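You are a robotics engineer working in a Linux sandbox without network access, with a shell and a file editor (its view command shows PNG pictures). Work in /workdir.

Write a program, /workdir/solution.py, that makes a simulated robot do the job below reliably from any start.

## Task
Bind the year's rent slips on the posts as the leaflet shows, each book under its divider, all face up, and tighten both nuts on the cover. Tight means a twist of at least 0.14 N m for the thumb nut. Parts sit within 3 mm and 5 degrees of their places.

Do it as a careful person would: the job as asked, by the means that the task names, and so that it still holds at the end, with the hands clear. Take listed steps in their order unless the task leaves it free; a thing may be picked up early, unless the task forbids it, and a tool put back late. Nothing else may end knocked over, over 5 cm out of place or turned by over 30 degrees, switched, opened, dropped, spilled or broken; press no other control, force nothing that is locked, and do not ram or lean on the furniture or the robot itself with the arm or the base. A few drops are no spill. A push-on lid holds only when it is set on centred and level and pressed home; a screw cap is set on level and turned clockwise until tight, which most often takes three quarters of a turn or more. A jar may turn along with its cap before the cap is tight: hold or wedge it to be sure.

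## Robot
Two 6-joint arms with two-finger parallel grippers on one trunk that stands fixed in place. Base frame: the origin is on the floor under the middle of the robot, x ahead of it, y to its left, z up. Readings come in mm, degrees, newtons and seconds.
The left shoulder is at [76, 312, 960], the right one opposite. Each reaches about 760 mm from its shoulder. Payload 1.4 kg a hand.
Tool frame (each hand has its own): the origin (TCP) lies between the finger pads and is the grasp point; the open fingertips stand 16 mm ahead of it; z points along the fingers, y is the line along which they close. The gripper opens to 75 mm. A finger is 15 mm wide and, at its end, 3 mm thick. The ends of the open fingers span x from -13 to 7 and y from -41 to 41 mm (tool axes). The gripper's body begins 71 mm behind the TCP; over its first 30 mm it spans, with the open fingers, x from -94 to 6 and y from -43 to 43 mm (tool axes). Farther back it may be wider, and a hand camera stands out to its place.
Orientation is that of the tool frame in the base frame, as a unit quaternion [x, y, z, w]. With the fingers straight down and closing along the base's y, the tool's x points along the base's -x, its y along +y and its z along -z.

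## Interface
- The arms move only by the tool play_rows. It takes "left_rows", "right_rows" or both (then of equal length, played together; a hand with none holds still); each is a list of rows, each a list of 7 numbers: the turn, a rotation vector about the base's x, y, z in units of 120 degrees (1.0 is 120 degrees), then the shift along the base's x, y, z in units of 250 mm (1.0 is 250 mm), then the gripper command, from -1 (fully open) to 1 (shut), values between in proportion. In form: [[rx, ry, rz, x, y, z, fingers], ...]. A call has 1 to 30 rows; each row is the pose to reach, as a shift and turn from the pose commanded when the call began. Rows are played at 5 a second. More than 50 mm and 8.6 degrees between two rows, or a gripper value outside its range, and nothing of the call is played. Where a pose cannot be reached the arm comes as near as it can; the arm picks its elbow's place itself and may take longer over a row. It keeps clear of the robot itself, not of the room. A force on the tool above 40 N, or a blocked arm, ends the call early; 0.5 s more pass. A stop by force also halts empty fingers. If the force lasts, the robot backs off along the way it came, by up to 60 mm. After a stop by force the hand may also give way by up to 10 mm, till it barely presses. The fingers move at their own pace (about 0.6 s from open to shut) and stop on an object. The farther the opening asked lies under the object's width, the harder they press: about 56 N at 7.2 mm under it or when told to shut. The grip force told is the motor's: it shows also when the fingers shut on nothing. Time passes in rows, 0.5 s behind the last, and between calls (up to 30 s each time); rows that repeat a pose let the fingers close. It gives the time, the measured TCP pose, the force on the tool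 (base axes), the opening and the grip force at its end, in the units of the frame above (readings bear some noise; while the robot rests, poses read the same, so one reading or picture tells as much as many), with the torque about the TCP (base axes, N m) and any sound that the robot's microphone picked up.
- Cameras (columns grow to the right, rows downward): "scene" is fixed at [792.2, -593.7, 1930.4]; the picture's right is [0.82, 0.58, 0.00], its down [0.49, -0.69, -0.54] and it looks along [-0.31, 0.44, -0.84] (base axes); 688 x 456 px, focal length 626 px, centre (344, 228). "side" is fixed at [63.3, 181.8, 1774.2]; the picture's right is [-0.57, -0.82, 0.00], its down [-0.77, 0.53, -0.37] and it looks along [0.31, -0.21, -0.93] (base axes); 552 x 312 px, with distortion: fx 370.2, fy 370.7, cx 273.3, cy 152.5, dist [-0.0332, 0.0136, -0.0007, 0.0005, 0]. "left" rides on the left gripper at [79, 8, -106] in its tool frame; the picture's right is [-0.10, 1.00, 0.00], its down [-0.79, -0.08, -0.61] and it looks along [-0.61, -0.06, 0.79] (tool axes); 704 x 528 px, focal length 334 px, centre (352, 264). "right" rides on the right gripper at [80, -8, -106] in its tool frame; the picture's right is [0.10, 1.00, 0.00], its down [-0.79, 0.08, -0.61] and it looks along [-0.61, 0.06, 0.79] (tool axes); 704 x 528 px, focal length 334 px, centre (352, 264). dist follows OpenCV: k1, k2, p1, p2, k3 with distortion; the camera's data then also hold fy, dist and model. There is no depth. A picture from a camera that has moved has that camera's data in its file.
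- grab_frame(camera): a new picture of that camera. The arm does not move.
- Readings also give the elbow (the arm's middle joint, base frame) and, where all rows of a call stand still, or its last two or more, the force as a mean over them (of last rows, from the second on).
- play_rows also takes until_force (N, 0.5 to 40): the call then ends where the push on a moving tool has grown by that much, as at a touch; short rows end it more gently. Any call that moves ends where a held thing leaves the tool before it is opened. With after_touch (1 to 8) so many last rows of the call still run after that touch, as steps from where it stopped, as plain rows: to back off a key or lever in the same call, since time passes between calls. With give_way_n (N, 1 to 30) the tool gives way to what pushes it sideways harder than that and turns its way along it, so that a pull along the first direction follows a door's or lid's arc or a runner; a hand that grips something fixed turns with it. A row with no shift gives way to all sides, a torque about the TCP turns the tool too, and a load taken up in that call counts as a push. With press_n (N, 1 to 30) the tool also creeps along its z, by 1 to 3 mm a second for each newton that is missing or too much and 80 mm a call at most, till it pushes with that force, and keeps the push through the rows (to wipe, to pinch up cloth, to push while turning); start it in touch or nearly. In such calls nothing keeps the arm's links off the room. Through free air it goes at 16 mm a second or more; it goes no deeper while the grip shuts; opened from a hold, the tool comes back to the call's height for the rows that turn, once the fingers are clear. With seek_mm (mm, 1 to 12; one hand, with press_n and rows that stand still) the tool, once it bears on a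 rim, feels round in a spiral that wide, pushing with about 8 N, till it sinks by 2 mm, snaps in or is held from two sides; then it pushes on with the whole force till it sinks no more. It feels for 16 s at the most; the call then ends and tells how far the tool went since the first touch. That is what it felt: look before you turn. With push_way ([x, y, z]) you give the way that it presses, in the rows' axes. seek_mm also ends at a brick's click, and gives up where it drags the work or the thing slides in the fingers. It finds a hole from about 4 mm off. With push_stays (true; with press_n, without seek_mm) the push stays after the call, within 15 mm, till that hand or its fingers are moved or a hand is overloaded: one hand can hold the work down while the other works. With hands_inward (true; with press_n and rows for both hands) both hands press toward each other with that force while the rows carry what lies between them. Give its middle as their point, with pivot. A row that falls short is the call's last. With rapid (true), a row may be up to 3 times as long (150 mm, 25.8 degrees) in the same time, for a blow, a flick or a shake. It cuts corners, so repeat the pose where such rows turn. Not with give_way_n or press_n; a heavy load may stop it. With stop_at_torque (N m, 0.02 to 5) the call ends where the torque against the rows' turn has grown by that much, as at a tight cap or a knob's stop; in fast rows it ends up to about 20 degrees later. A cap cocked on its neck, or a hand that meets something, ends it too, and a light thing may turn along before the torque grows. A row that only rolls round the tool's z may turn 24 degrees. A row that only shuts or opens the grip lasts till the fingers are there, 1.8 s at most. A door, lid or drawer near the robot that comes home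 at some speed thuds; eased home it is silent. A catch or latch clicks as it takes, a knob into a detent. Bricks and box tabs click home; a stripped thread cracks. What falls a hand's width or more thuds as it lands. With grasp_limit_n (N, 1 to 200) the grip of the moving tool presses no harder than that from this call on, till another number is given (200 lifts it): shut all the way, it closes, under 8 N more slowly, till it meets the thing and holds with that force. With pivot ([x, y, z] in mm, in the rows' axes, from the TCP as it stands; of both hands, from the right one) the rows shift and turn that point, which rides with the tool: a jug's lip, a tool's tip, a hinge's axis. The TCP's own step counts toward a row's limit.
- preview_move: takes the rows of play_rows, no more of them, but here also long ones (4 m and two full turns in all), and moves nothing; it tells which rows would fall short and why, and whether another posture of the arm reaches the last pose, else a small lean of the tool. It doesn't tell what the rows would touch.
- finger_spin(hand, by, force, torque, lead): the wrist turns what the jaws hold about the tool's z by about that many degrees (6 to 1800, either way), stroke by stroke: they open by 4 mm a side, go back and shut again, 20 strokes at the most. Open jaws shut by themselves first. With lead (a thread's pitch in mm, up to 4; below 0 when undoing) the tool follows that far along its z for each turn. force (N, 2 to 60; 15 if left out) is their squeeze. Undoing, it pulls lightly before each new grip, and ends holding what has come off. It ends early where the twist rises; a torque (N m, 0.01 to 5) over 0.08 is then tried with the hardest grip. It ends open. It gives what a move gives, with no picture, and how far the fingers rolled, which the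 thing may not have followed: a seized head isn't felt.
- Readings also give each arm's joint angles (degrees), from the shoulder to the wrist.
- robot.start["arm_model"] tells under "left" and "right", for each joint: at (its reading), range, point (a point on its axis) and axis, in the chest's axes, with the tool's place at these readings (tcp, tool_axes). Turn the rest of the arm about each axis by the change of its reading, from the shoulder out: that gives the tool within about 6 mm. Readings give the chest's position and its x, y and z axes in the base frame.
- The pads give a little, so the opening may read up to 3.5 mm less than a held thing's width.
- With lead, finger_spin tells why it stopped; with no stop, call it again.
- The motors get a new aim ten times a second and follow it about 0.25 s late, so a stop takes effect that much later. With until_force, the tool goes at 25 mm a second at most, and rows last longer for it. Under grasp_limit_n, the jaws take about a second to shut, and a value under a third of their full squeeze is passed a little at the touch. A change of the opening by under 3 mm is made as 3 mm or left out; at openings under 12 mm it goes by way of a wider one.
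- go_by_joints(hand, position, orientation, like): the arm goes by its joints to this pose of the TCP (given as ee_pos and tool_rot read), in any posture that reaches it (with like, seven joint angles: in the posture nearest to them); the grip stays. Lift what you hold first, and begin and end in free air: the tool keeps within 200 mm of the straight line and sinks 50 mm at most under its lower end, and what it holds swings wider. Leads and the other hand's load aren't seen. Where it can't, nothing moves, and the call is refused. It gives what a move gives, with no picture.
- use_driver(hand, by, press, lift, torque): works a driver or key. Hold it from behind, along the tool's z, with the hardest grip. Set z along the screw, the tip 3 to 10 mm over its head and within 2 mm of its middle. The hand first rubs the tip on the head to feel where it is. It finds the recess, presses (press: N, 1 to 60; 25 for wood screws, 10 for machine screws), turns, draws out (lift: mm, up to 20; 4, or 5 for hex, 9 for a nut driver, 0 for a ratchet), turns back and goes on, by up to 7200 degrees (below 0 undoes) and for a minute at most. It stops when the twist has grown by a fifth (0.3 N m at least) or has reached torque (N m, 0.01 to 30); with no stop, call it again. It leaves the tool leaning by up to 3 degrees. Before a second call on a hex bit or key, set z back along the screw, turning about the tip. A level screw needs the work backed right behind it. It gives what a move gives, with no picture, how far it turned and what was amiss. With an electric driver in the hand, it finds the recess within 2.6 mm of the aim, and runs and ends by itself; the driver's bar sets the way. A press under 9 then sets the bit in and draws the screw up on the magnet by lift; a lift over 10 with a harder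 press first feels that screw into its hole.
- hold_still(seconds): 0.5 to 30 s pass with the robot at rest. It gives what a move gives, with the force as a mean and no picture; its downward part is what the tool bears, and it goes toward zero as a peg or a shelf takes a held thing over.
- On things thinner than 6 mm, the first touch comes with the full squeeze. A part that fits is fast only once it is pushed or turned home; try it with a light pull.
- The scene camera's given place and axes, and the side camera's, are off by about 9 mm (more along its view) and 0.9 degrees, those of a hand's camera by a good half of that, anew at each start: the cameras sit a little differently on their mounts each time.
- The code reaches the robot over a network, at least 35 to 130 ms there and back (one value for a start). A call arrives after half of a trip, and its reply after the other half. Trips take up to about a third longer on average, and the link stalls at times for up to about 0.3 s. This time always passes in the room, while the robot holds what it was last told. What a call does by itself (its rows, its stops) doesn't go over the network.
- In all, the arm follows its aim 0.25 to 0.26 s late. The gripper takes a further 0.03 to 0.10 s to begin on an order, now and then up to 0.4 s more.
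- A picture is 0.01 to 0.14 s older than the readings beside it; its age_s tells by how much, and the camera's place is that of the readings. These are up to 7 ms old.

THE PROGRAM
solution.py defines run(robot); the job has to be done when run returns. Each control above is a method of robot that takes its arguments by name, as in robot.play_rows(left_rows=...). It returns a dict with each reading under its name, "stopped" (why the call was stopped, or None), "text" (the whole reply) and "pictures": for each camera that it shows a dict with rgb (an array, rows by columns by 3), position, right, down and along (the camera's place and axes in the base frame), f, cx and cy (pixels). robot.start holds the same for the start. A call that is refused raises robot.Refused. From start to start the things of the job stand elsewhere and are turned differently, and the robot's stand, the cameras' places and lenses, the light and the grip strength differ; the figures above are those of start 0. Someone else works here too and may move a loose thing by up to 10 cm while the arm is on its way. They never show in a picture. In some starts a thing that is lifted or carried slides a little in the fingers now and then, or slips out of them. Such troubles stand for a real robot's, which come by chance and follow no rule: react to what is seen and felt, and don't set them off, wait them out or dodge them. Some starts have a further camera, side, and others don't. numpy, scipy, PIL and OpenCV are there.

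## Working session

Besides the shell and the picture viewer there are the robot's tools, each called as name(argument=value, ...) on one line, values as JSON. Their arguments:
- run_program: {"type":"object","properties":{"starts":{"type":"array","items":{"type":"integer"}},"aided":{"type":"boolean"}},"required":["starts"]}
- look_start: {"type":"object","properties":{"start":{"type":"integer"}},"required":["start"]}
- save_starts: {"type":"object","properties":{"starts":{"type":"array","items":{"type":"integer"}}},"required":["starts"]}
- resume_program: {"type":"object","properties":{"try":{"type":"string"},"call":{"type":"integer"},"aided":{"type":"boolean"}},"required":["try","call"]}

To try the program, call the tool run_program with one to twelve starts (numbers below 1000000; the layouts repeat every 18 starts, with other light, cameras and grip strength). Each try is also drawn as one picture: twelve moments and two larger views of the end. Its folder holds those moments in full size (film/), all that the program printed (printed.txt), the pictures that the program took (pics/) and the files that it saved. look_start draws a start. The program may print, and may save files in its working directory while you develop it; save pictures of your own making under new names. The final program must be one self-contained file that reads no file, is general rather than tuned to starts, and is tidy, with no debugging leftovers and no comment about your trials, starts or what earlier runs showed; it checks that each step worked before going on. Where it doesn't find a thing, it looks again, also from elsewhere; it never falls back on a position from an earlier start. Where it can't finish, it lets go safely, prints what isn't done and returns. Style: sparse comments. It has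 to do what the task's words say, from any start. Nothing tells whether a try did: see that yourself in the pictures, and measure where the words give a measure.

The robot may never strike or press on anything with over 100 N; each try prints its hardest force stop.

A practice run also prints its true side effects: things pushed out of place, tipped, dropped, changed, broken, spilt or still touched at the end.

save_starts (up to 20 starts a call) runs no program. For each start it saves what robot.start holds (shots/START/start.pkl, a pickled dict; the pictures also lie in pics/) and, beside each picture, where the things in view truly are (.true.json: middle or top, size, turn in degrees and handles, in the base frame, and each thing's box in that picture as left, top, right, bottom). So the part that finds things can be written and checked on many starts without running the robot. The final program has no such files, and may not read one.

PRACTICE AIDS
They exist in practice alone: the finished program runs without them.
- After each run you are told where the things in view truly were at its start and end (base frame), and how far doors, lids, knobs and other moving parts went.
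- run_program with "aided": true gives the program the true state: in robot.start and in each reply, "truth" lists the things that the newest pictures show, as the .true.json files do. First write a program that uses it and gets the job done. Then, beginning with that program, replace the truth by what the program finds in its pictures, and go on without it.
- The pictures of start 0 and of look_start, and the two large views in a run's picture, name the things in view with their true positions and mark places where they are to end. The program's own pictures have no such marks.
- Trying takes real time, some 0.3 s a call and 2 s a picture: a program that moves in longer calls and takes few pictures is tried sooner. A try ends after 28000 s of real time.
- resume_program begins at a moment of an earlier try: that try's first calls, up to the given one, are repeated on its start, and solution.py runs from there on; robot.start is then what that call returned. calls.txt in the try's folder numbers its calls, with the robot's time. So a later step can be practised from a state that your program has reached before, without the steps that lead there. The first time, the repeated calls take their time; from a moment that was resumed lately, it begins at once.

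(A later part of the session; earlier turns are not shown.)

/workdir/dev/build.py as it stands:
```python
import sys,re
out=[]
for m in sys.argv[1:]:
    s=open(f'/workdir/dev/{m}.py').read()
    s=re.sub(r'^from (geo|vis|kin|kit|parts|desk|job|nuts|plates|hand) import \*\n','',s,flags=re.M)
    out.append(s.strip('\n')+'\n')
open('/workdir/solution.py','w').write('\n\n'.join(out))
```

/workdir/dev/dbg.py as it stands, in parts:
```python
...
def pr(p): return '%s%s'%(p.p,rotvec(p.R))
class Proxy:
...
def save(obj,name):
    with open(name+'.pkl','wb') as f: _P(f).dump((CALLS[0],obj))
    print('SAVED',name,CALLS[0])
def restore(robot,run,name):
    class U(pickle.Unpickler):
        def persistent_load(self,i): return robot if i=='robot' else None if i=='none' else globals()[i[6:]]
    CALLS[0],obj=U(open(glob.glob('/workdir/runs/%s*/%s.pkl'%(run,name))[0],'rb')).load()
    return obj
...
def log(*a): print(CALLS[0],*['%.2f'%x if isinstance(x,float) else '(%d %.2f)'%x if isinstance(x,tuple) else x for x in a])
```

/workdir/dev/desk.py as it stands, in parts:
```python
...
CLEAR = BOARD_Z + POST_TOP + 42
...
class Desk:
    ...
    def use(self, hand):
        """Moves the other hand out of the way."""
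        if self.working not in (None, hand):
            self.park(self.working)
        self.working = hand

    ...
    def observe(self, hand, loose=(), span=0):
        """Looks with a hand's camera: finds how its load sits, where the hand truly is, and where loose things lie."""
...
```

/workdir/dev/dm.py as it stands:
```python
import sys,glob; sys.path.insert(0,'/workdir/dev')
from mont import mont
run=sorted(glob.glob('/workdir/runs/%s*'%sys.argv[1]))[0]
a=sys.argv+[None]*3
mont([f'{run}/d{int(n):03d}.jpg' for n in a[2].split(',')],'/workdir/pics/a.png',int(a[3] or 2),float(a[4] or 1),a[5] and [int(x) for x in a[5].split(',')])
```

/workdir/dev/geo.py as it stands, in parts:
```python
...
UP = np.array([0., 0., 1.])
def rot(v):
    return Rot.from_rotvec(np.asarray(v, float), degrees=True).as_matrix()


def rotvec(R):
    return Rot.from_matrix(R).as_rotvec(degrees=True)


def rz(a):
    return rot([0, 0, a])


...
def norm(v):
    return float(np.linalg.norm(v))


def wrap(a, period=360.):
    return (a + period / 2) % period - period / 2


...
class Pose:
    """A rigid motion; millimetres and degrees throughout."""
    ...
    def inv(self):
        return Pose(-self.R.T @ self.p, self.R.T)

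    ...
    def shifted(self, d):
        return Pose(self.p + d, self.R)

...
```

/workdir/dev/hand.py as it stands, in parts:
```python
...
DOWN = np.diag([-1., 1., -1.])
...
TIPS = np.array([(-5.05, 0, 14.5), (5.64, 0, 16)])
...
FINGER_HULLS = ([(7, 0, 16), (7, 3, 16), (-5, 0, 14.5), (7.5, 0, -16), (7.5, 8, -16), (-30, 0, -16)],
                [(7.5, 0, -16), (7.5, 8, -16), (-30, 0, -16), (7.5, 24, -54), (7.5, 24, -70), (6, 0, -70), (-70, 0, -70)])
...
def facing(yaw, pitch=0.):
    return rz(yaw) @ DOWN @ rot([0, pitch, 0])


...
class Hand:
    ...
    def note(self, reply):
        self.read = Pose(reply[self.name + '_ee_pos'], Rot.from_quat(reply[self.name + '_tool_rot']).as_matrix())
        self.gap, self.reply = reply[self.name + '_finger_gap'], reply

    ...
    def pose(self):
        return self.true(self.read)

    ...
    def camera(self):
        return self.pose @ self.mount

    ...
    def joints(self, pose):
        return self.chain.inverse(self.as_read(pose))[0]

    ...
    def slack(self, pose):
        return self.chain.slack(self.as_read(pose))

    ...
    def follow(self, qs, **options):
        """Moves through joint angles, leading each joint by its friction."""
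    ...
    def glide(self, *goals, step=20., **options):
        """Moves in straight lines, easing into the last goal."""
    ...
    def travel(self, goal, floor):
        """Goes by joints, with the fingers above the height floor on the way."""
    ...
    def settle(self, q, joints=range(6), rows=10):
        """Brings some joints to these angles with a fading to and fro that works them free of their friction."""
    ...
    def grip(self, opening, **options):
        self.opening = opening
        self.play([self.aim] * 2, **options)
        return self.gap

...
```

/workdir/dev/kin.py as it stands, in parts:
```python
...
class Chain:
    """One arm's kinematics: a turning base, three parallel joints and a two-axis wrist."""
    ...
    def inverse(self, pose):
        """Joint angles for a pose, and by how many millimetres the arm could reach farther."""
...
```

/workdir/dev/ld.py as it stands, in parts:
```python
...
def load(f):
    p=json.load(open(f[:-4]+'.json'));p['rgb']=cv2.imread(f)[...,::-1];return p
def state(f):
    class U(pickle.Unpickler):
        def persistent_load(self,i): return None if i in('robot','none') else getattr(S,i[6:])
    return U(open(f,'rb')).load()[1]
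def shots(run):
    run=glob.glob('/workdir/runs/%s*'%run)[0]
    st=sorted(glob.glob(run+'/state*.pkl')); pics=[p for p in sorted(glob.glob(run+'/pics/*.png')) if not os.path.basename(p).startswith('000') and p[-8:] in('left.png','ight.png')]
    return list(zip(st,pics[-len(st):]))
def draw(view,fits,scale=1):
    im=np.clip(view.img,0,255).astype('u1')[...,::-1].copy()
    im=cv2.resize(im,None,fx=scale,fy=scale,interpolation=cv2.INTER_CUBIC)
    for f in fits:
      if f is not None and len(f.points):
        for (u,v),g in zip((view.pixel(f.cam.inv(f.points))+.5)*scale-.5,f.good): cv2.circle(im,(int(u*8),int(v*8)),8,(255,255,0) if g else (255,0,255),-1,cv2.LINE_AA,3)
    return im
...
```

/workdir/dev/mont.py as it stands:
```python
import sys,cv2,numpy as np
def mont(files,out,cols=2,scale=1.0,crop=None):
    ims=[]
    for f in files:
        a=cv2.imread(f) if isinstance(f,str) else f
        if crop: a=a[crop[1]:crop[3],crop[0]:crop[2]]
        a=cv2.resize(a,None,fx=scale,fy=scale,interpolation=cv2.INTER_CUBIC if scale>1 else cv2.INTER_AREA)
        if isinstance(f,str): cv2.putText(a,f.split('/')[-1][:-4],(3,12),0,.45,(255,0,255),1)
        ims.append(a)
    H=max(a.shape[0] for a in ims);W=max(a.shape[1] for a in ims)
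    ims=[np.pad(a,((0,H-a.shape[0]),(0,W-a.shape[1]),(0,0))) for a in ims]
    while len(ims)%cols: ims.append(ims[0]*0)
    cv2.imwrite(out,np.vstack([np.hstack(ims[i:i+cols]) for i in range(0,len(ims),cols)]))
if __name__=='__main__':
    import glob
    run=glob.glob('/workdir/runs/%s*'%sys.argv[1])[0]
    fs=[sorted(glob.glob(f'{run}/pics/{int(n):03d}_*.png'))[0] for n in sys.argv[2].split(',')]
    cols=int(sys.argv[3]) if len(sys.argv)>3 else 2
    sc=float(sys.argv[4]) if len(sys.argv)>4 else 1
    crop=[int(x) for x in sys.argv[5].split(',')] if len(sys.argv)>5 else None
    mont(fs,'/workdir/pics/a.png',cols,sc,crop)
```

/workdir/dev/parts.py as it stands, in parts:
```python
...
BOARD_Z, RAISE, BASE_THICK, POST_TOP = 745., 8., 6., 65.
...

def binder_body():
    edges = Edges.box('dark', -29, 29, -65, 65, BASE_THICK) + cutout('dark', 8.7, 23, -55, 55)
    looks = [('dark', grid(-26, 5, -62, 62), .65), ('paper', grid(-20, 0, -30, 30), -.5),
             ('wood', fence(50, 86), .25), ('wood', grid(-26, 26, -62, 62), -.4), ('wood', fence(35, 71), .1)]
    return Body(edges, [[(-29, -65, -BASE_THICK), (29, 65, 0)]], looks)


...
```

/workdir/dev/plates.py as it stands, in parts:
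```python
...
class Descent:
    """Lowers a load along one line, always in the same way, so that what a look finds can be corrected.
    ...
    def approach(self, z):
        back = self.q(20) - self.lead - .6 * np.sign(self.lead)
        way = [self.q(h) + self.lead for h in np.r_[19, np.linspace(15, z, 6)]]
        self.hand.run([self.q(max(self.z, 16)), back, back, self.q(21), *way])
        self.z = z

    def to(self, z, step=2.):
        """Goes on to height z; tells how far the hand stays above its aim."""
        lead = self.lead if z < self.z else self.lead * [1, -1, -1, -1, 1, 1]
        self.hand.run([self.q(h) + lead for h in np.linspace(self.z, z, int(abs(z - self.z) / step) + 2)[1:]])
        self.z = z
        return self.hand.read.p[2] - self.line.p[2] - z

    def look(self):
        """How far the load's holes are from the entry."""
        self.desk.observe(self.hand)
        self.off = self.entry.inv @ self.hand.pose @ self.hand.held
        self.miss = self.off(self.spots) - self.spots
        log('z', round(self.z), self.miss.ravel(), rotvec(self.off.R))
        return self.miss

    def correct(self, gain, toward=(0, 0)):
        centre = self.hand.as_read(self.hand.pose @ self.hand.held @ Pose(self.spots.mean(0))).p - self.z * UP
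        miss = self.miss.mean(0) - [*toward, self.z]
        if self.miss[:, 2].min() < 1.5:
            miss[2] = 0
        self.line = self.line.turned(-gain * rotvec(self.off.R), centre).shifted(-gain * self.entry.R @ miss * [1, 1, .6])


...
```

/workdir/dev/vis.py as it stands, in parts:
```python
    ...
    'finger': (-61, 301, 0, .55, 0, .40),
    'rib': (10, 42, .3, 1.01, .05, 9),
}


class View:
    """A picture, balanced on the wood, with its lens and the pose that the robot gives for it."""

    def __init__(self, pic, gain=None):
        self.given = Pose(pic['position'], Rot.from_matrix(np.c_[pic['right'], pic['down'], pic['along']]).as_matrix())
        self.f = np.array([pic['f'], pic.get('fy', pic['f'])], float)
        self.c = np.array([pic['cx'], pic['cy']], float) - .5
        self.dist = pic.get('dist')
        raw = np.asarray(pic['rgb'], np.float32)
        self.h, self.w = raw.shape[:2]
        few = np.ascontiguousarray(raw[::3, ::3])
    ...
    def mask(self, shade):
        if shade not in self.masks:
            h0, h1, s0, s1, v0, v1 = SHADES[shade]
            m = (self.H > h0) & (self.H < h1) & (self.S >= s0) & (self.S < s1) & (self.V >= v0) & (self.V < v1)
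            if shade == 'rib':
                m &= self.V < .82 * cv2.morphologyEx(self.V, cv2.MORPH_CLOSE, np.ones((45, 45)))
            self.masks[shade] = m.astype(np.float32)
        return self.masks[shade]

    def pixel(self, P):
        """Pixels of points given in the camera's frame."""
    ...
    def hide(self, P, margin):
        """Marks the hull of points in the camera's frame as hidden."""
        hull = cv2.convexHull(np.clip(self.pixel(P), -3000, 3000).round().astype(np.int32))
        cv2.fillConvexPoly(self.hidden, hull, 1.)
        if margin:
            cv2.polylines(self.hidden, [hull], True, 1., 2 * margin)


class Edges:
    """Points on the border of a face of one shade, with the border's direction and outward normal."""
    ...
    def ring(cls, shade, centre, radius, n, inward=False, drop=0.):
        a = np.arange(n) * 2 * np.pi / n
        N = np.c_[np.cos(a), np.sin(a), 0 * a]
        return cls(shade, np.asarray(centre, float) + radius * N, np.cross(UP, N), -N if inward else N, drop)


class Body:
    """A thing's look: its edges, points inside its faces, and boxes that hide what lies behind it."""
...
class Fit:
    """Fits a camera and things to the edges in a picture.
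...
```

View /workdir/pics/a.png

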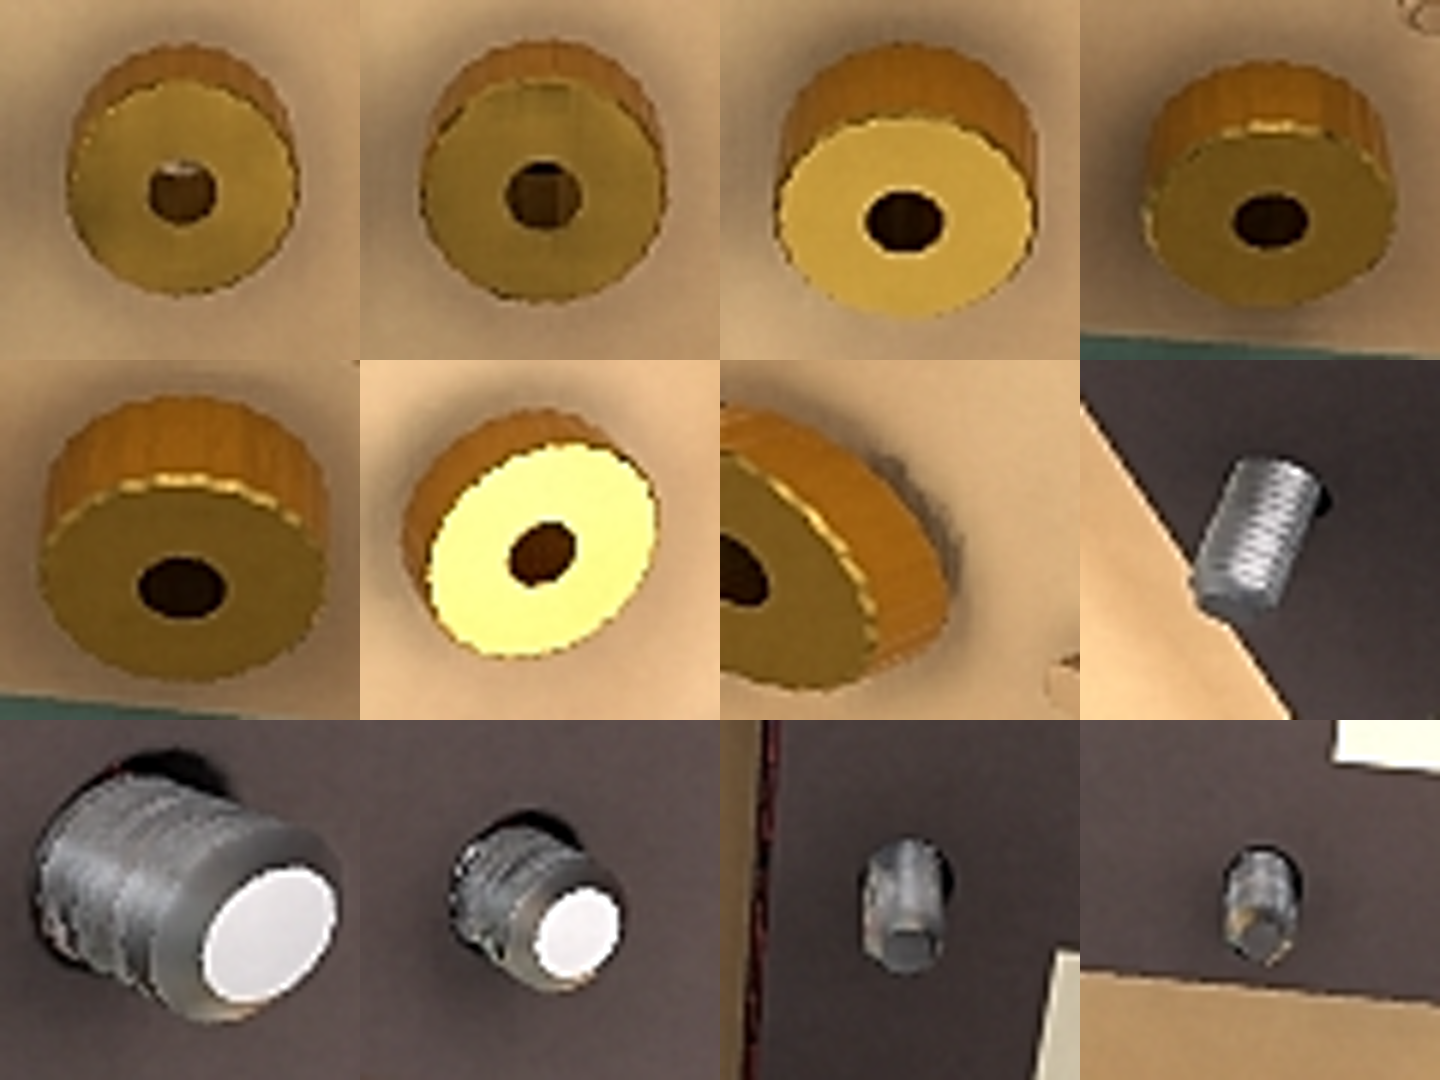

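```bash
cd /workdir; python3 - <<'E'
import re
s=open('dev/vis.py').read()
s=s.replace("""    'rib': (10, 42, .3, 1.01, .05, 9),
""","""    'rib': (10, 42, .3, 1.01, .05, 9),
    'bore': (-61, 301, 0, 1.01, 0, 9),
""")
s=s.replace("""            if shade == 'rib':
                m &= self.V < .82 * cv2.morphologyEx(self.V, cv2.MORPH_CLOSE, np.ones((45, 45)))
""","""            if shade in DARKER:
                share, size = DARKER[shade]
                m &= self.V < share * cv2.morphologyEx(self.V, cv2.MORPH_CLOSE, np.ones((size, size)))
            if shade == 'brass':
                m |= (self.H > 44) & (self.H < 70) & (self.S > .25) & (self.V > .8)
""")
s=s.replace("""

class View:""","""# shades that are told by being darker than their surroundings: by what share, within how many pixels
DARKER = {'rib': (.82, 45), 'bore': (.7, 21)}


class View:""",1)
open('dev/vis.py','w').write(s)
s=open('dev/parts.py').read()
s=s.replace("""def binder_body():""","""class Nut(Thing):
    \"\"\"A thumb nut; its frame lies in the middle of its top.\"\"\"
    RADIUS, DISC, thick = 10.8, 9., 12.

    def __init__(self):
        rim = Edges.ring('brass', (0, 0, 0), self.RADIUS, 48, drop=self.DISC)
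        face = np.concatenate([Edges.ring(None, (0, 0, 0), r, 12).P for r in (6, 8.5)])
        looks = [('brass', face, 1.), ('brass', Edges.ring(None, (0, 0, 0), 20, 24).P, -1.)]
        self.corners = np.concatenate([rim.P[::4], rim.P[::4] - self.thick * UP])
        super().__init__('nut', Body([rim, Edges.ring('bore', (0, 0, 0), 3.1, 16)], [[(-9, -9, -12), (9, 9, 0)]], looks))


def binder_body():""")
open('dev/parts.py','w').write(s)
E
python3 dev/build.py geo kin vis parts hand desk plates dbg e6
cat > dev/t14.py <<'E'
from ld import *
from mont import mont
ims=[]
for st,pic in shots('013'):
    d=state(st); h=d.hands[1]; v=View(load(pic)); B=d.binder.pose
    for side in (-1, 1):
        for hull in FINGER_HULLS: v.hide(h.mount.inv((np.array(hull) + [0, h.gap / 2, 0]) * [1, side, 1]), 4)
    for p in ((-60,-52),(123,-61)):
        n=Nut(); n.pose=B@Pose([*p,6])
        f=Fit(v,h.camera,[n],(5,5,1,0,0,0),reaches=(14,7,3,2))
        if f.count>10:
            print(st[-7:],p,(B.inv@f.poses[n]).p,f.count,round(f.share,2))
            u,w=v.pixel(h.camera.inv(f.poses[n].p)).astype(int)
            im=np.pad(draw(v,[f],4),((200,200),(200,200),(0,0))); ims.append(im[w*4+60:w*4+340,u*4+60:u*4+340])
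mont(ims,'/workdir/pics/a.png',5)
E
cd dev; PYTHONPATH=/workdir python3 t14.py
```

```text
Traceback (most recent call last):
  File "/workdir/dev/t14.py", line 1, in <module>
    from ld import *
  File "/workdir/dev/ld.py", line 3, in <module>
    import solution as S
  File "/workdir/solution.py", line 3, in <module>
    import cv2
ModuleNotFoundError: No module named 'cv2'
```

View /workdir/pics/a.png

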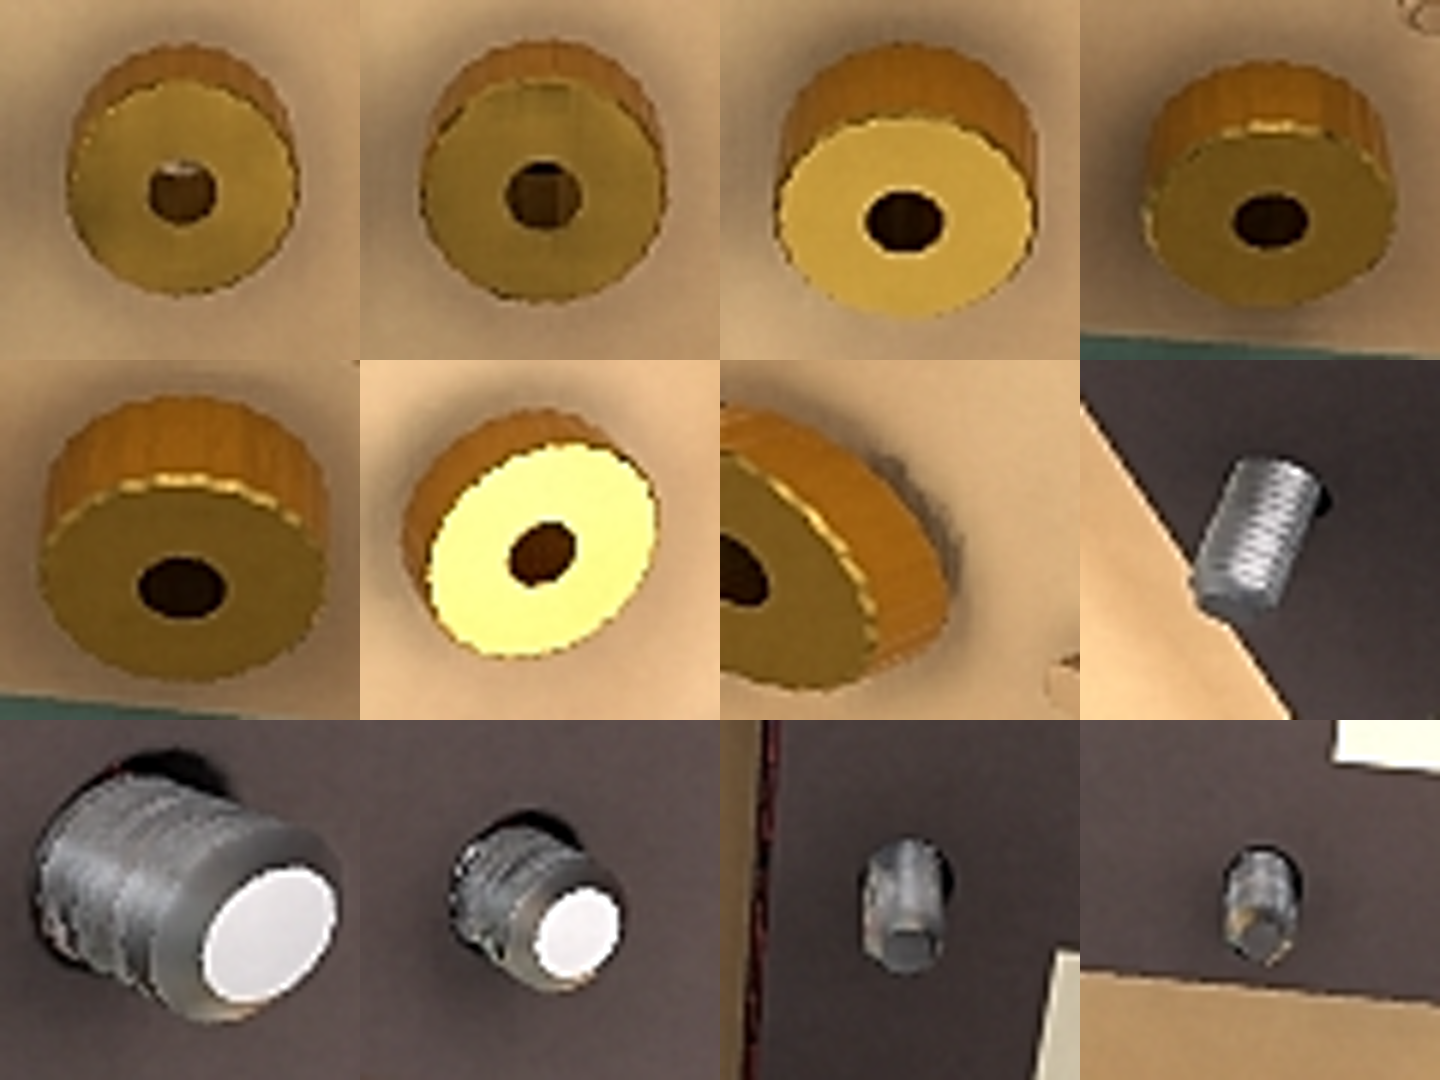

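```bash
cd /workdir; sed -i "1s#.*#import sys; sys.path[:0]=['/workdir','/workdir/dev']#" dev/ld.py; python3 dev/t14.py
```

```text
258.pkl (-60, -52) [-60.58 -52.02   5.94] 61 0.95
258.pkl (123, -61) [124.58 -60.57   5.  ] 35 0.95
260.pkl (-60, -52) [-60.59 -51.92   5.74] 63 0.98
260.pkl (123, -61) [123.81 -60.66   6.09] 17 1.0
262.pkl (-60, -52) [-60.79 -51.01   4.83] 63 0.98
264.pkl (123, -61) [124.47 -61.66   5.  ] 64 1.0
266.pkl (123, -61) [124.42 -61.29   5.06] 64 1.0
268.pkl (123, -61) [123.45 -60.42   6.04] 64 1.0
270.pkl (-60, -52) [-61.31 -51.63   4.32] 63 0.98
270.pkl (123, -61) [123.27 -61.13   6.14] 64 1.0
272.pkl (-60, -52) [-61.27 -51.66   4.08] 64 1.0
272.pkl (123, -61) [123.84 -61.22   5.84] 64 1.0
274.pkl (-60, -52) [-61.03 -52.2    4.51] 42 0.84
274.pkl (123, -61) [124.66 -61.59   4.9 ] 64 1.0Traceback (most recent call last):
  File "/workdir/dev/t14.py", line 15, in <module>
    mont(ims,'/workdir/pics/a.png',5)
    ~~~~^^^^^^^^^^^^^^^^^^^^^^^^^^^^^
  File "/workdir/dev/mont.py", line 7, in mont
    a=cv2.resize(a,None,fx=scale,fy=scale,interpolation=cv2.INTER_CUBIC if scale>1 else cv2.INTER_AREA)
cv2.error: OpenCV(4.12.0) /io/opencv/modules/imgproc/src/resize.cpp:4208: error: (-215:Assertion failed) !ssize.empty() in function 'resize'
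```

```bash
cd /workdir; cat > dev/e7.py <<'E'
def spin(h,**k):
    r=h.robot.finger_spin(hand=h.name,**k); h.note(r); h.aim=h.read; h.opening=h.gap
    print(CALLS[0],'SPIN',k,r['stopped'],r['text'][:700])
def run(robot):
    robot=Proxy(robot)
    d=restore(robot,'012_start6','stacked')
    h=d.hands[1]; d.use(h); B=d.binder.pose
    nut=Nut(); nut.pose=B@Pose([123,-61,6]); d.plates.append(nut)
    grasp=Pose([0,0,7],facing(0))
    h.opening=44
    h.travel((nut.pose@grasp).shifted(70*UP),CLEAR); d.observe(h,[nut],span=6)
    h.glide((nut.pose@grasp).shifted(20*UP),step=12); d.observe(h,[nut])
    for i in range(3):
        h.glide(nut.pose@grasp,step=5); h.settle(h.joints(nut.pose@grasp)) if i else 0; d.observe(h,[nut])
        off=nut.pose.inv@h.pose; log('off',off.p-grasp.p,rotvec(off.R@grasp.R.T))
    log('gap',h.grip(0,grasp_limit_n=25))
    d.observe(h,[nut])
    h.load,h.held=nut,h.pose.inv@nut.pose; HELD0[0]=grasp.inv.R
    log('held',pr(h.held))
    h.glide(h.pose.shifted(25*UP),step=8); d.observe(h)
    save(d,'nutup')
    entry=B@Pose([16,-40,POST_TOP-BASE_THICK+12])
    h.travel(entry.shifted(28*UP)@h.held.inv,CLEAR); d.observe(h,span=3)
    way=Descent(d,h,entry,np.zeros((1,3)))
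    for attempt in range(8):
        way.approach(4); miss=way.look()
        if norm(miss[0,:2])<.5: break
        way.correct(1. if attempt==0 else .7)
    save((d,way),'nuthover')
    for k in range(4):
        way.to(way.z-(miss[0,2] if k==0 else 0)-3); way.look(); log(h.reply['right_wrist_force'])
    save((d,way),'nuton')
    spin(h,by=360,lead=1,force=15)
    h.load=None; nut.pose=entry; d.observe(h)
E
python3 dev/build.py geo kin vis parts hand desk plates dbg e7
```

```text
(no output)
```

resume_program(try="012_start6", call=256)

```text
start 6: the program ran to its end; ended at 392 s after 38 calls; force stops 0; side effects: rent cover is still touched; picture: runs/014_start6/film.png
truly, at the start (base frame, mm): yellow slip book middle [537.0, 175.0, 757.0], turned -88.0 degrees; yellow divider middle [321.0, -300.0, 754.0], turned -91.0 degrees; green slip book middle [321.0, 19.0, 757.0], turned -92.0 degrees; green divider middle [537.0, -300.0, 754.0], turned -88.0 degrees; blue slip book middle [321.0, -139.0, 757.0], turned -89.0 degrees; blue divider middle [429.0, 170.0, 754.0], turned -92.0 degrees; red slip book middle [429.0, -295.0, 757.0], turned -91.0 degrees; red divider middle [321.0, 170.0, 754.0], turned -89.0 degrees; binder cover middle [541.0, 10.0, 755.0], turned -90.0 degrees; thumb nut middle [377.0, -112.0, 751.0], turned -21.0 degrees; thumb nut middle [560.0, -121.0, 751.0], turned -173.0 degrees; post binder middle [437.0, -60.0, 777.0], turned -90.0 degrees; binder work board middle [429.0, -60.0, 741.0], turned -90.0 degrees
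truly, at the end (base frame, mm): yellow slip book middle [438.0, -60.0, 755.0], turned -90.0 degrees; yellow divider middle [437.0, -66.0, 760.0], turned -90.0 degrees; green slip book middle [437.0, -61.0, 766.0], turned -90.0 degrees; green divider middle [438.0, -65.0, 771.0], turned -90.0 degrees; blue slip book middle [438.0, -61.0, 776.0], turned -90.0 degrees; blue divider middle [438.0, -65.0, 782.0], turned -90.0 degrees; red slip book middle [438.0, -61.0, 787.0], turned -90.0 degrees; red divider middle [438.0, -65.0, 793.0], turned -90.0 degrees; binder cover middle [437.0, -60.0, 797.0], turned -90.0 degrees; thumb nut middle [377.0, -112.0, 751.0], turned -21.0 degrees; thumb nut middle [560.0, -121.0, 751.0], turned -173.0 degrees; post binder middle [437.0, -60.0, 777.0], turned -90.0 degrees; binder work board middle [429.0, -60.0, 741.0], turned -90.0 degrees; rent binder leaflet middle [741.0, 21.0, 863.0], turned -99.0 degrees
.7  0.9 -2.8][-1.5  1.3 -0.7] held 0.00 [-36.6  12.2   6.1][-0.   0.3 -0.1]
SAVED nutup 272
  see274 n=495 sh=0.89 err=[ 6.6  5.3 -0.5][-1.5  0.7  0. ] held 0.00 [-36.6  12.2   6.1][-0.   0.3 -0.1]
  see276 n=447 sh=0.88 err=[ 6.8  4.8  0.5][-1.4  0.7 -0. ] held 0.00 [-36.6  12.2   6.1][-0.   0.3 -0.1]
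276 z 4 [-4.6 -2.9 -0.7] [-0.3  0.8  0.1]
  see278 n=439 sh=0.89 err=[ 6.8  4.9  0.6][-1.4  0.6 -0. ] held 0.00 [-36.6  12.2   6.1][-0.   0.3 -0.1]
278 z 4 [ 0.6 -0.2 -0.9] [ 0.  -0.  -0.2]
  see280 n=438 sh=0.89 err=[ 7.   5.5 -0.1][-1.4  0.4 -0. ] held 0.00 [-36.6  12.2   6.1][-0.   0.3 -0.1]
280 z 4 [-0.6  0.4 -2.6] [-0.2  0.   0.1]
  see282 n=444 sh=0.90 err=[ 6.8  5.2  0.2][-1.4  0.5 -0. ] held 0.00 [-36.6  12.2   6.1][-0.   0.3 -0.1]
282 z 4 [ 0.2  0.7 -0.9] [-0.  -0.2  0.2]
  see284 n=426 sh=0.86 err=[ 6.9  5.1  0.5][-1.4  0.6 -0. ] held 0.00 [-36.6  12.2   6.1][-0.   0.3 -0.1]
284 z 4 [ 0.1 -0.2 -0.8] [ 0.1  0.2 -0.1]
SAVED nuthover 284
  see286 n=428 sh=0.88 err=[ 7.   5.2  0.2][-1.4  0.6 -0. ] held 0.00 [-36.6  12.2   6.1][-0.   0.3 -0.1]
286 z 2 [-0.5 -0.1 -3.5] [ 0.1  0.2 -0. ]
286 [0.6, 0.4, 1.4]
  see288 n=411 sh=0.86 err=[ 6.9  5.   0. ][-1.4  0.5 -0. ] held 0.00 [-36.6  12.2   6.1][-0.   0.3 -0.1]
288 z -1 [-0.8 -0.1 -7.5] [ 0.1  0.1 -0.1]
288 [-1.5, -1.8, 2.4]
  see290 n=389 sh=0.82 err=[ 6.7  5.4 -0.2][-1.4  0.5 -0. ] held 0.00 [-36.6  12.2   6.1][-0.   0.3 -0.1]
290 z -4 [ -1.1  -0.1 -10.9] [ 0.1  0.1 -0. ]
290 [0.8, -0.5, 0.3]
  see292 n=392 sh=0.84 err=[ 6.6  5.1  0.4][-1.4  0.6 -0. ] held 0.00 [-36.6  12.2   6.1][-0.   0.3 -0.1]
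292 z -7 [ -0.5  -0.1 -12.2] [ 0.2  0.2 -0.1]
292 [2.4, 0.7, 1.9]
SAVED nuton 292
293 SPIN {'by': 360, 'lead': 1, 'force': 15} the jaws are shut, and hold nothing time: 391.4
left_ee_pos: [259.6, 459.4, 950.6]
left_tool_rot: [-0.002, 1.0, 0.001, 0.0]
left_wrist_force: [3.0, 1.6, 1.5]
left_mean force: [3.01, 1.12, 0.76]
left_torque: [-0.02, -0.02, -0.02]
left_finger_gap: 75.0
left_gripper_force: 0.0
left_joint angles: [-33.2, 4.5, 0.0, 106.5, 68.9, 90.0, -33.0]
left_elbow: [93.9, 322.0, 1223.0]
right_ee_pos: [415.5, -107.2, 815.7]
right_tool_rot: [0.003, 1.0, 0.013, 0.006]
right_wrist_force: [1.1, -0.2, 1.0]
right_mean force: [0.52, -0.03, 1.64]
right_torque: [0.01, 0.04, 0.04]
right_finger_gap: 0.0
right_gripper_force: 34.6
right_joint angles: [25.3, 44.1, 0.0, 81.4, 53.3, 88.9, 25.8]
right_elbow: [243.8, -213.0, 1150.0]
chest position: [0.2, -0.1, 95
  see294 n=390 sh=0.84 err=[ 6.8  4.9  0.6][-1.4  0.7 -0. ]
```

```bash
cd /workdir; head -22 runs/014_start6/printed.txt; python3 dev/dm.py 014 258,260,262,270 2 .8
```

```text
  see258 n=307 sh=0.90 err=[ 2.3  1.8 -1.7][-1.3  0.5 -0.2] 
  see260 n=205 sh=0.84 err=[ 2.3  2.4 -2.2][-1.6  1.2 -0.6] 
  see262 n=164 sh=0.78 err=[ 2.2  1.4 -2.2][-1.3  1.3 -0.3] 
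262 off [-35.5 -12.   -1.5] [ 0.6 -0.5  0.4]
  see265 n=171 sh=0.82 err=[ 2.6  0.3 -2.6][-1.2  1.5 -0.3] 
265 off [-34.8 -12.   -1.7] [ 0.4 -0.6 -0.1]
  see268 n=174 sh=0.82 err=[ 3.   0.3 -2.8][-1.3  1.1 -0.4] 
268 off [-36.9 -12.2  -1.5] [-0.1 -0.6 -0.1]
269 gap 0.00
  see270 n=115 sh=0.74 err=[ 3.4  0.2 -2.8][-1.2  1.4 -0.5] 
270 held [-36.6  12.2   6.1][  -0.2 -179.7    0.1]
  see272 n=165 sh=0.83 err=[ 3.7  0.9 -2.8][-1.5  1.3 -0.7] held 0.00 [-36.6  12.2   6.1][-0.   0.3 -0.1]
SAVED nutup 272
  see274 n=495 sh=0.89 err=[ 6.6  5.3 -0.5][-1.5  0.7  0. ] held 0.00 [-36.6  12.2   6.1][-0.   0.3 -0.1]
  see276 n=447 sh=0.88 err=[ 6.8  4.8  0.5][-1.4  0.7 -0. ] held 0.00 [-36.6  12.2   6.1][-0.   0.3 -0.1]
276 z 4 [-4.6 -2.9 -0.7] [-0.3  0.8  0.1]
  see278 n=439 sh=0.89 err=[ 6.8  4.9  0.6][-1.4  0.6 -0. ] held 0.00 [-36.6  12.2   6.1][-0.   0.3 -0.1]
278 z 4 [ 0.6 -0.2 -0.9] [ 0.  -0.  -0.2]
  see280 n=438 sh=0.89 err=[ 7.   5.5 -0.1][-1.4  0.4 -0. ] held 0.00 [-36.6  12.2   6.1][-0.   0.3 -0.1]
280 z 4 [-0.6  0.4 -2.6] [-0.2  0.   0.1]
  see282 n=444 sh=0.90 err=[ 6.8  5.2  0.2][-1.4  0.5 -0. ] held 0.00 [-36.6  12.2   6.1][-0.   0.3 -0.1]
282 z 4 [ 0.2  0.7 -0.9] [-0.  -0.2  0.2]
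```

View /workdir/pics/a.png

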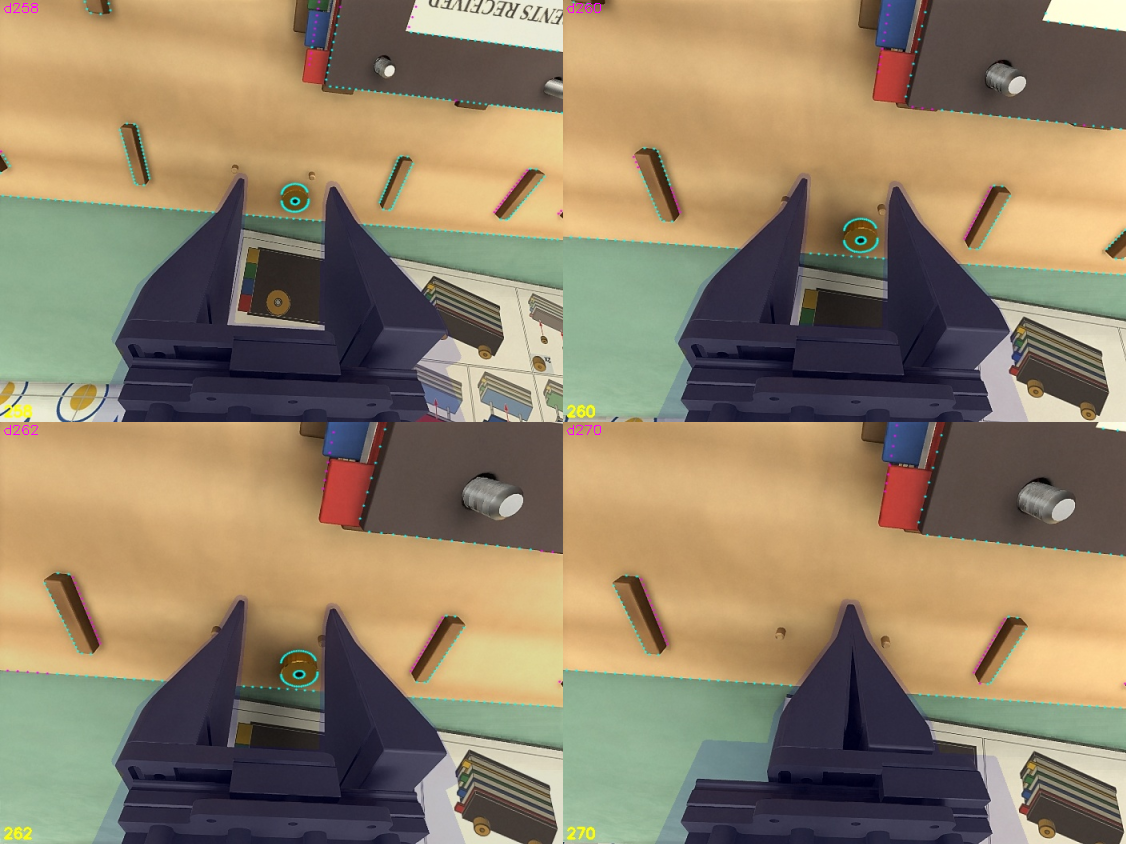

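```bash
cd /workdir; python3 - <<'E'
s=open('dev/e7.py').read()
s=s.replace("grasp=Pose([0,0,7],facing(0))","grasp=Pose([0,0,7],facing(100)); log(h.slack(nut.pose@grasp),h.joints(nut.pose@grasp)); QUIET[0]=True")
s=s.replace("entry=B@Pose([16,-40,POST_TOP-BASE_THICK+12])","entry=B@Pose([16,-40,POST_TOP-BASE_THICK+12],rz(0))")
s=s.replace("r['text'][:700]","r['text'][:r['text'].find('left_ee')],r['text'][r['text'].find('chest axes')+70:],h.q,h.gap,r[h.name+'_torque']")
open('dev/e7.py','w').write(s)
E
python3 dev/build.py geo kin vis parts hand desk plates dbg e7
```

```text
(no output)
```

resume_program(try="012_start6", call=256)

```text
start 6: the program ran to its end; ended at 414 s after 38 calls; force stops 0; side effects: rent cover is still touched; rent nut1 is still touched; picture: runs/015_start6/film.png
truly, at the start (base frame, mm): yellow slip book middle [537.0, 175.0, 757.0], turned -88.0 degrees; yellow divider middle [321.0, -300.0, 754.0], turned -91.0 degrees; green slip book middle [321.0, 19.0, 757.0], turned -92.0 degrees; green divider middle [537.0, -300.0, 754.0], turned -88.0 degrees; blue slip book middle [321.0, -139.0, 757.0], turned -89.0 degrees; blue divider middle [429.0, 170.0, 754.0], turned -92.0 degrees; red slip book middle [429.0, -295.0, 757.0], turned -91.0 degrees; red divider middle [321.0, 170.0, 754.0], turned -89.0 degrees; binder cover middle [541.0, 10.0, 755.0], turned -90.0 degrees; thumb nut middle [377.0, -112.0, 751.0], turned -21.0 degrees; thumb nut middle [560.0, -121.0, 751.0], turned -173.0 degrees; post binder middle [437.0, -60.0, 777.0], turned -90.0 degrees; binder work board middle [429.0, -60.0, 741.0], turned -90.0 degrees
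truly, at the end (base frame, mm): yellow slip book middle [437.0, -60.0, 755.0], turned -91.0 degrees; yellow divider middle [437.0, -66.0, 760.0], turned -90.0 degrees; green slip book middle [437.0, -61.0, 766.0], turned -90.0 degrees; green divider middle [438.0, -65.0, 771.0], turned -90.0 degrees; blue slip book middle [438.0, -61.0, 777.0], turned -91.0 degrees; blue divider middle [438.0, -65.0, 782.0], turned -91.0 degrees; red slip book middle [438.0, -61.0, 787.0], turned -91.0 degrees; red divider middle [437.0, -65.0, 793.0], turned -91.0 degrees; binder cover middle [437.0, -60.0, 797.0], turned -91.0 degrees; thumb nut middle [377.0, -112.0, 751.0], turned -21.0 degrees; thumb nut middle [453.0, -100.0, 811.0], turned 7.0 degrees; post binder middle [437.0, -60.0, 778.0], turned -90.0 degrees; binder work board middle [429.0, -60.0, 741.0], turned -90.0 degrees; rent binder leaflet middle [741.0, 21.0, 863.0], turned -99.0 degrees
256 -6.58 [ 24.4  84.6  13.8  80.1  89.1 -75.3]
262 off [-4.9 -2.  -1.4] [ 0.3 -0.1  0.1]
265 off [-7.3  1.6  0.3] [-0.5 -0.3  0.5]
268 off [-6.6 -5.  -1. ] [ 0.2  0.4 -0.3]
269 gap 21.10
270 held [-3.3  0.2  8.1][ 137.7 -115.9   -0.3]
SAVED nutup 272
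276 z 4 [-6.2 -2.  -1.6] [-1.2  1.6  0.2]
278 z 4 [ 0.3 -0.7 -1.7] [-0.1  0.4  0.2]
280 z 4 [ 0.5 -0.4 -1.7] [ 0.2 -0.  -0.1]
282 z 4 [-0.9  0.6 -1.5] [-0.2 -0.3  0.2]
284 z 4 [ 0.1 -0.1 -1.8] [ 0.2  0.4 -0.1]
SAVED nuthover 284
286 z 3 [ 0.4  0.2 -2.4] [ 0.3  0.2  0. ]
286 [1.6, 0.1, 1.8]
288 z 0 [ 1.5  0.4 -5.1] [-0.5  0.1  0.1]
288 [-4.8, -4.2, 1.4]
290 z -3 [ 1.5  0.1 -5.2] [-0.4 -0.2  0. ]
290 [-0.8, -1.7, 1.6]
292 z -6 [ 1.9  0.7 -5.6] [-0.6  0.4  0.1]
292 [-0.7, -0.1, 3.3]
SAVED nuton 292
293 SPIN {'by': 360, 'lead': 1, 'force': 15} the arm has no room for the strokes time: 413.5
 s rolled: 173.0
strokes: 5
stopped: the arm has no room for the strokes [  21.7   39.9   88.5   51.4   89.2  117.4] 21.1 [-0.04, -0.05, 0.03]
```

```bash
cd /workdir; python3 dev/dm.py 015 270,272,284,288,292,294 3 1.3 170,60,530,360; tail -4 runs/015_start6/calls.txt
```

```text
291 385.4 s play_rows
292 385.4 s grab_frame
293 413.5 s finger_spin
294 413.6 s grab_frame
```

View /workdir/pics/a.png

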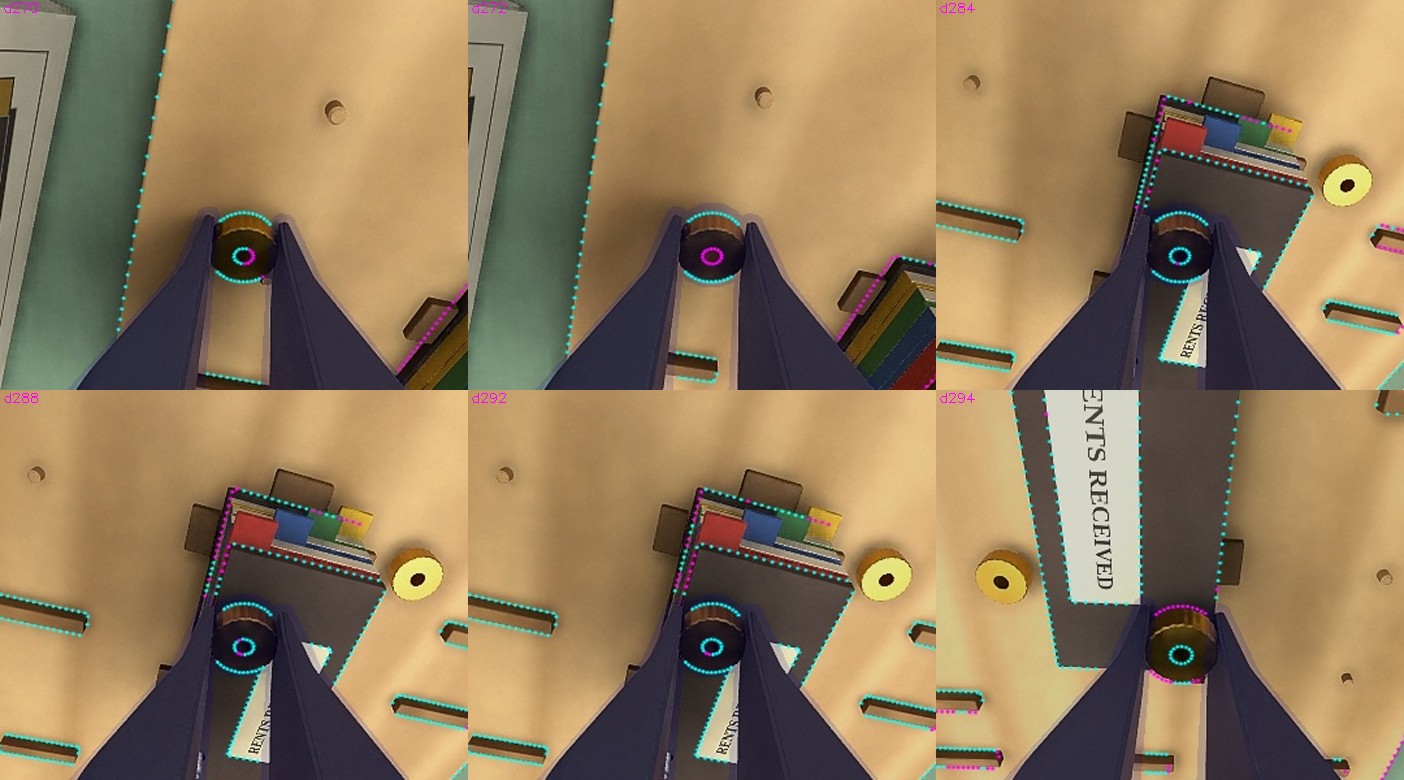

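```bash
cd /workdir; cat > dev/t15.py <<'E'
from ld import *
st=pickle.load(open('/workdir/shots/0/start.pkl','rb'))
ch={n:Chain(st,n) for n in('left','right')}
c=ch['right']; print(c.base,c.shoulder,c.upper,c.fore,c.link,c.wrist,c.limits.T)
for B in [(437,40),(537,40),(487,-110),(487,-10),(437,-60),(437,-110),(487,-60),(437,-160),(487,40)]:
  for py in (-40,40):
    s='%s %3d '%(B,py)
    for n,c in ch.items():
      if np.hypot(B[0]+16-c.base[0],B[1]+py-c.base[1])>590: continue
      s+=' | '+n[0]
      for pitch in (0,-10,-15,-20,-25,-30,-40):
        ys=np.arange(-178,180,4); ok=[]
        for y in ys:
            R=facing(y,pitch); p=np.array([B[0]+16,B[1]+py,803])-R@[0,0,14]
            ok.append(min(c.slack(Pose(p+[0,0,dz],R)) for dz in (0,12))>3)
        best=cur=0
        for o in ok+ok: cur=cur+1 if o else 0; best=max(best,cur)
        s+=' %3d'%(best*4)
    print(s)
E
python3 dev/t15.py
```

```text
[  60.  -299.9  919. ] [  20.05  959.9 ] [ -0.02 264.05] [-59.94 244.96] 74.00773141038053 [ -43.98   -0.07 -166.2 ] [[-148.  -88.    2.  -88.    2. -118.]
 [ 173.  118.  175.   88.  178.  118.]]
(437, 40) -40  | l  56 232 228 220 204 196 184 | r  56 232 228 220 204 196 184
(437, 40)  40  | l 240 232 228 224 216 212 200 | r   0   0   0  88 120 136 144
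(537, 40) -40  | l   0   0   0   0  48  92 120 | r   0   0   0   0  52  92 120
(537, 40)  40  | l   0   0   0 112 136 144 152
(487, -110) -40  | r 240 232 228 224 220 212 196
(487, -110)  40  | l   0   0   0   0  48  92 120 | r  48 232 228 216 200 192 184
(487, -10) -40  | l   0   0   0   0  84 108 132 | r  36 232 204 188 184 180 172
(487, -10)  40  | l  24   0 156 168 168 168 168 | r   0   0   0  72 112 128 140
(437, -60) -40  | l   0   0   0  12  92 116 132 | r 240 232 228 224 216 212 200
(437, -60)  40  | l  40 232 216 196 188 184 176 | r  76 232 228 224 216 208 192
(437, -110) -40  | r 240 232 228 224 216 212 200
(437, -110)  40  | l   0   0   0 112 136 144 152 | r 240 232 228 220 220 212 200
(487, -60) -40  | r  72 232 228 224 216 200 192
(487, -60)  40  | l   0   0   0  88 120 136 144 | r  16   0 128 152 160 160 160
(437, -160) -40  | r 244 232 228 220 216 212 196
(437, -160)  40  | l   0   0   0   0  56  96 124 | r 240 232 228 224 216 212 200
(487, 40) -40  | l   0   0  60 124 140 148 156 | r   0   0  60 124 140 148 156
(487, 40)  40  | l  56 232 228 220 204 196 184 | r   0   0   0   0  16  80 116
```

```bash
cd /workdir; cat > dev/e8.py <<'E'
def nut_grasp(yaw, pitch, depth=7.5):
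    R = facing(yaw, pitch); tips = TIPS @ R.T
    return Pose([-tips[:,0].mean(), -tips[:,1].mean(), -depth - tips[:,2].min()], R)
TRUTH=[None]
_g=Proxy.__getattr__
def _ga(self,n):
    f=_g(self,n)
    def g(**k):
        r=f(**k)
        if r.get('truth'): TRUTH[0]=r['truth']
        return r
    return g
Proxy.__getattr__=_ga
def tr(near):
    T=TRUTH[0]; T=T['things'] if isinstance(T,dict) else T
    return [{k:v for k,v in t.items() if k not in('name','box','size','foot_top_z')} for t in T or [] if 'nut' in t['name'] and norm(np.array(t['centre'])-near)<30]
def run(robot):
    robot=Proxy(robot); QUIET[0]=True
    d,way=restore(robot,'015_start6','nuton')
    h=d.hands[1]; B=d.binder.pose; nut=h.load
    h.grip(40); h.load=None
    nut.pose=B@Pose([16,-40,POST_TOP-BASE_THICK+7]); nut.give=0
    h.glide(h.pose.shifted(10*UP),step=5)
    pitch=-15
    ys=[y for y in range(-178,180,4) if h.slack(nut.pose@nut_grasp(y,pitch))>8]
    a,b=ys[-1],ys[0]; log(a,b)
    for i in range(14):
        y0=wrap((nut.pose.inv@h.pose@Pose(R=rot([0,-pitch,0])@DOWN)).yaw)
        qs=[h.joints((nut.pose@nut_grasp(y,pitch)).shifted(3*UP)) for y in np.linspace(y0,a,int(abs(a-y0)/7.5)+2)[1:]]
        h.follow(qs)
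        for k in range(3):
            d.observe(h)
            f=Fit(d.view,h.camera,[nut],(.4,.4,2,0,0,0),reaches=(7,3,2)); 
            if f.share>.6: nut.pose.p[2]=f.poses[nut].p[2]
            g=nut.pose@nut_grasp(a,pitch); off=g.R.T@(h.pose.p-g.p); dz=h.pose.p[2]-g.p[2]
            log('off',off,dz,rotvec(h.pose.R@g.R.T),'nut',(B.inv@f.poses[nut]).p,f.share,tr(nut.pose.p) if k==0 else '')
            if abs(off[0])<2.5 and abs(off[1])<1.5 and abs(dz)<2: break
            h.glide(g,step=3)
        h.grip(0,grasp_limit_n=12)
        t0=h.reply['right_torque']
        qs=[h.joints((nut.pose@nut_grasp(y,pitch)).shifted(-(a-y)/360*UP)) for y in np.linspace(a,b,int((a-b)/7.5)+2)[1:]]
        h.follow(qs)
        log('gap',h.gap,t0,h.reply['right_torque'],h.reply['right_wrist_force'],h.reply['right_gripper_force'],h.chain.inverse(h.aim)[0]-h.q,h.reply['time'],h.reply.get('sound'))
        d.observe(h); log(pr(h.error),tr(nut.pose.p))
        h.grip(40)
        save(d,'stroke%d'%i)
E
python3 dev/build.py geo kin vis parts hand desk plates dbg e8
```

```text
(no output)
```

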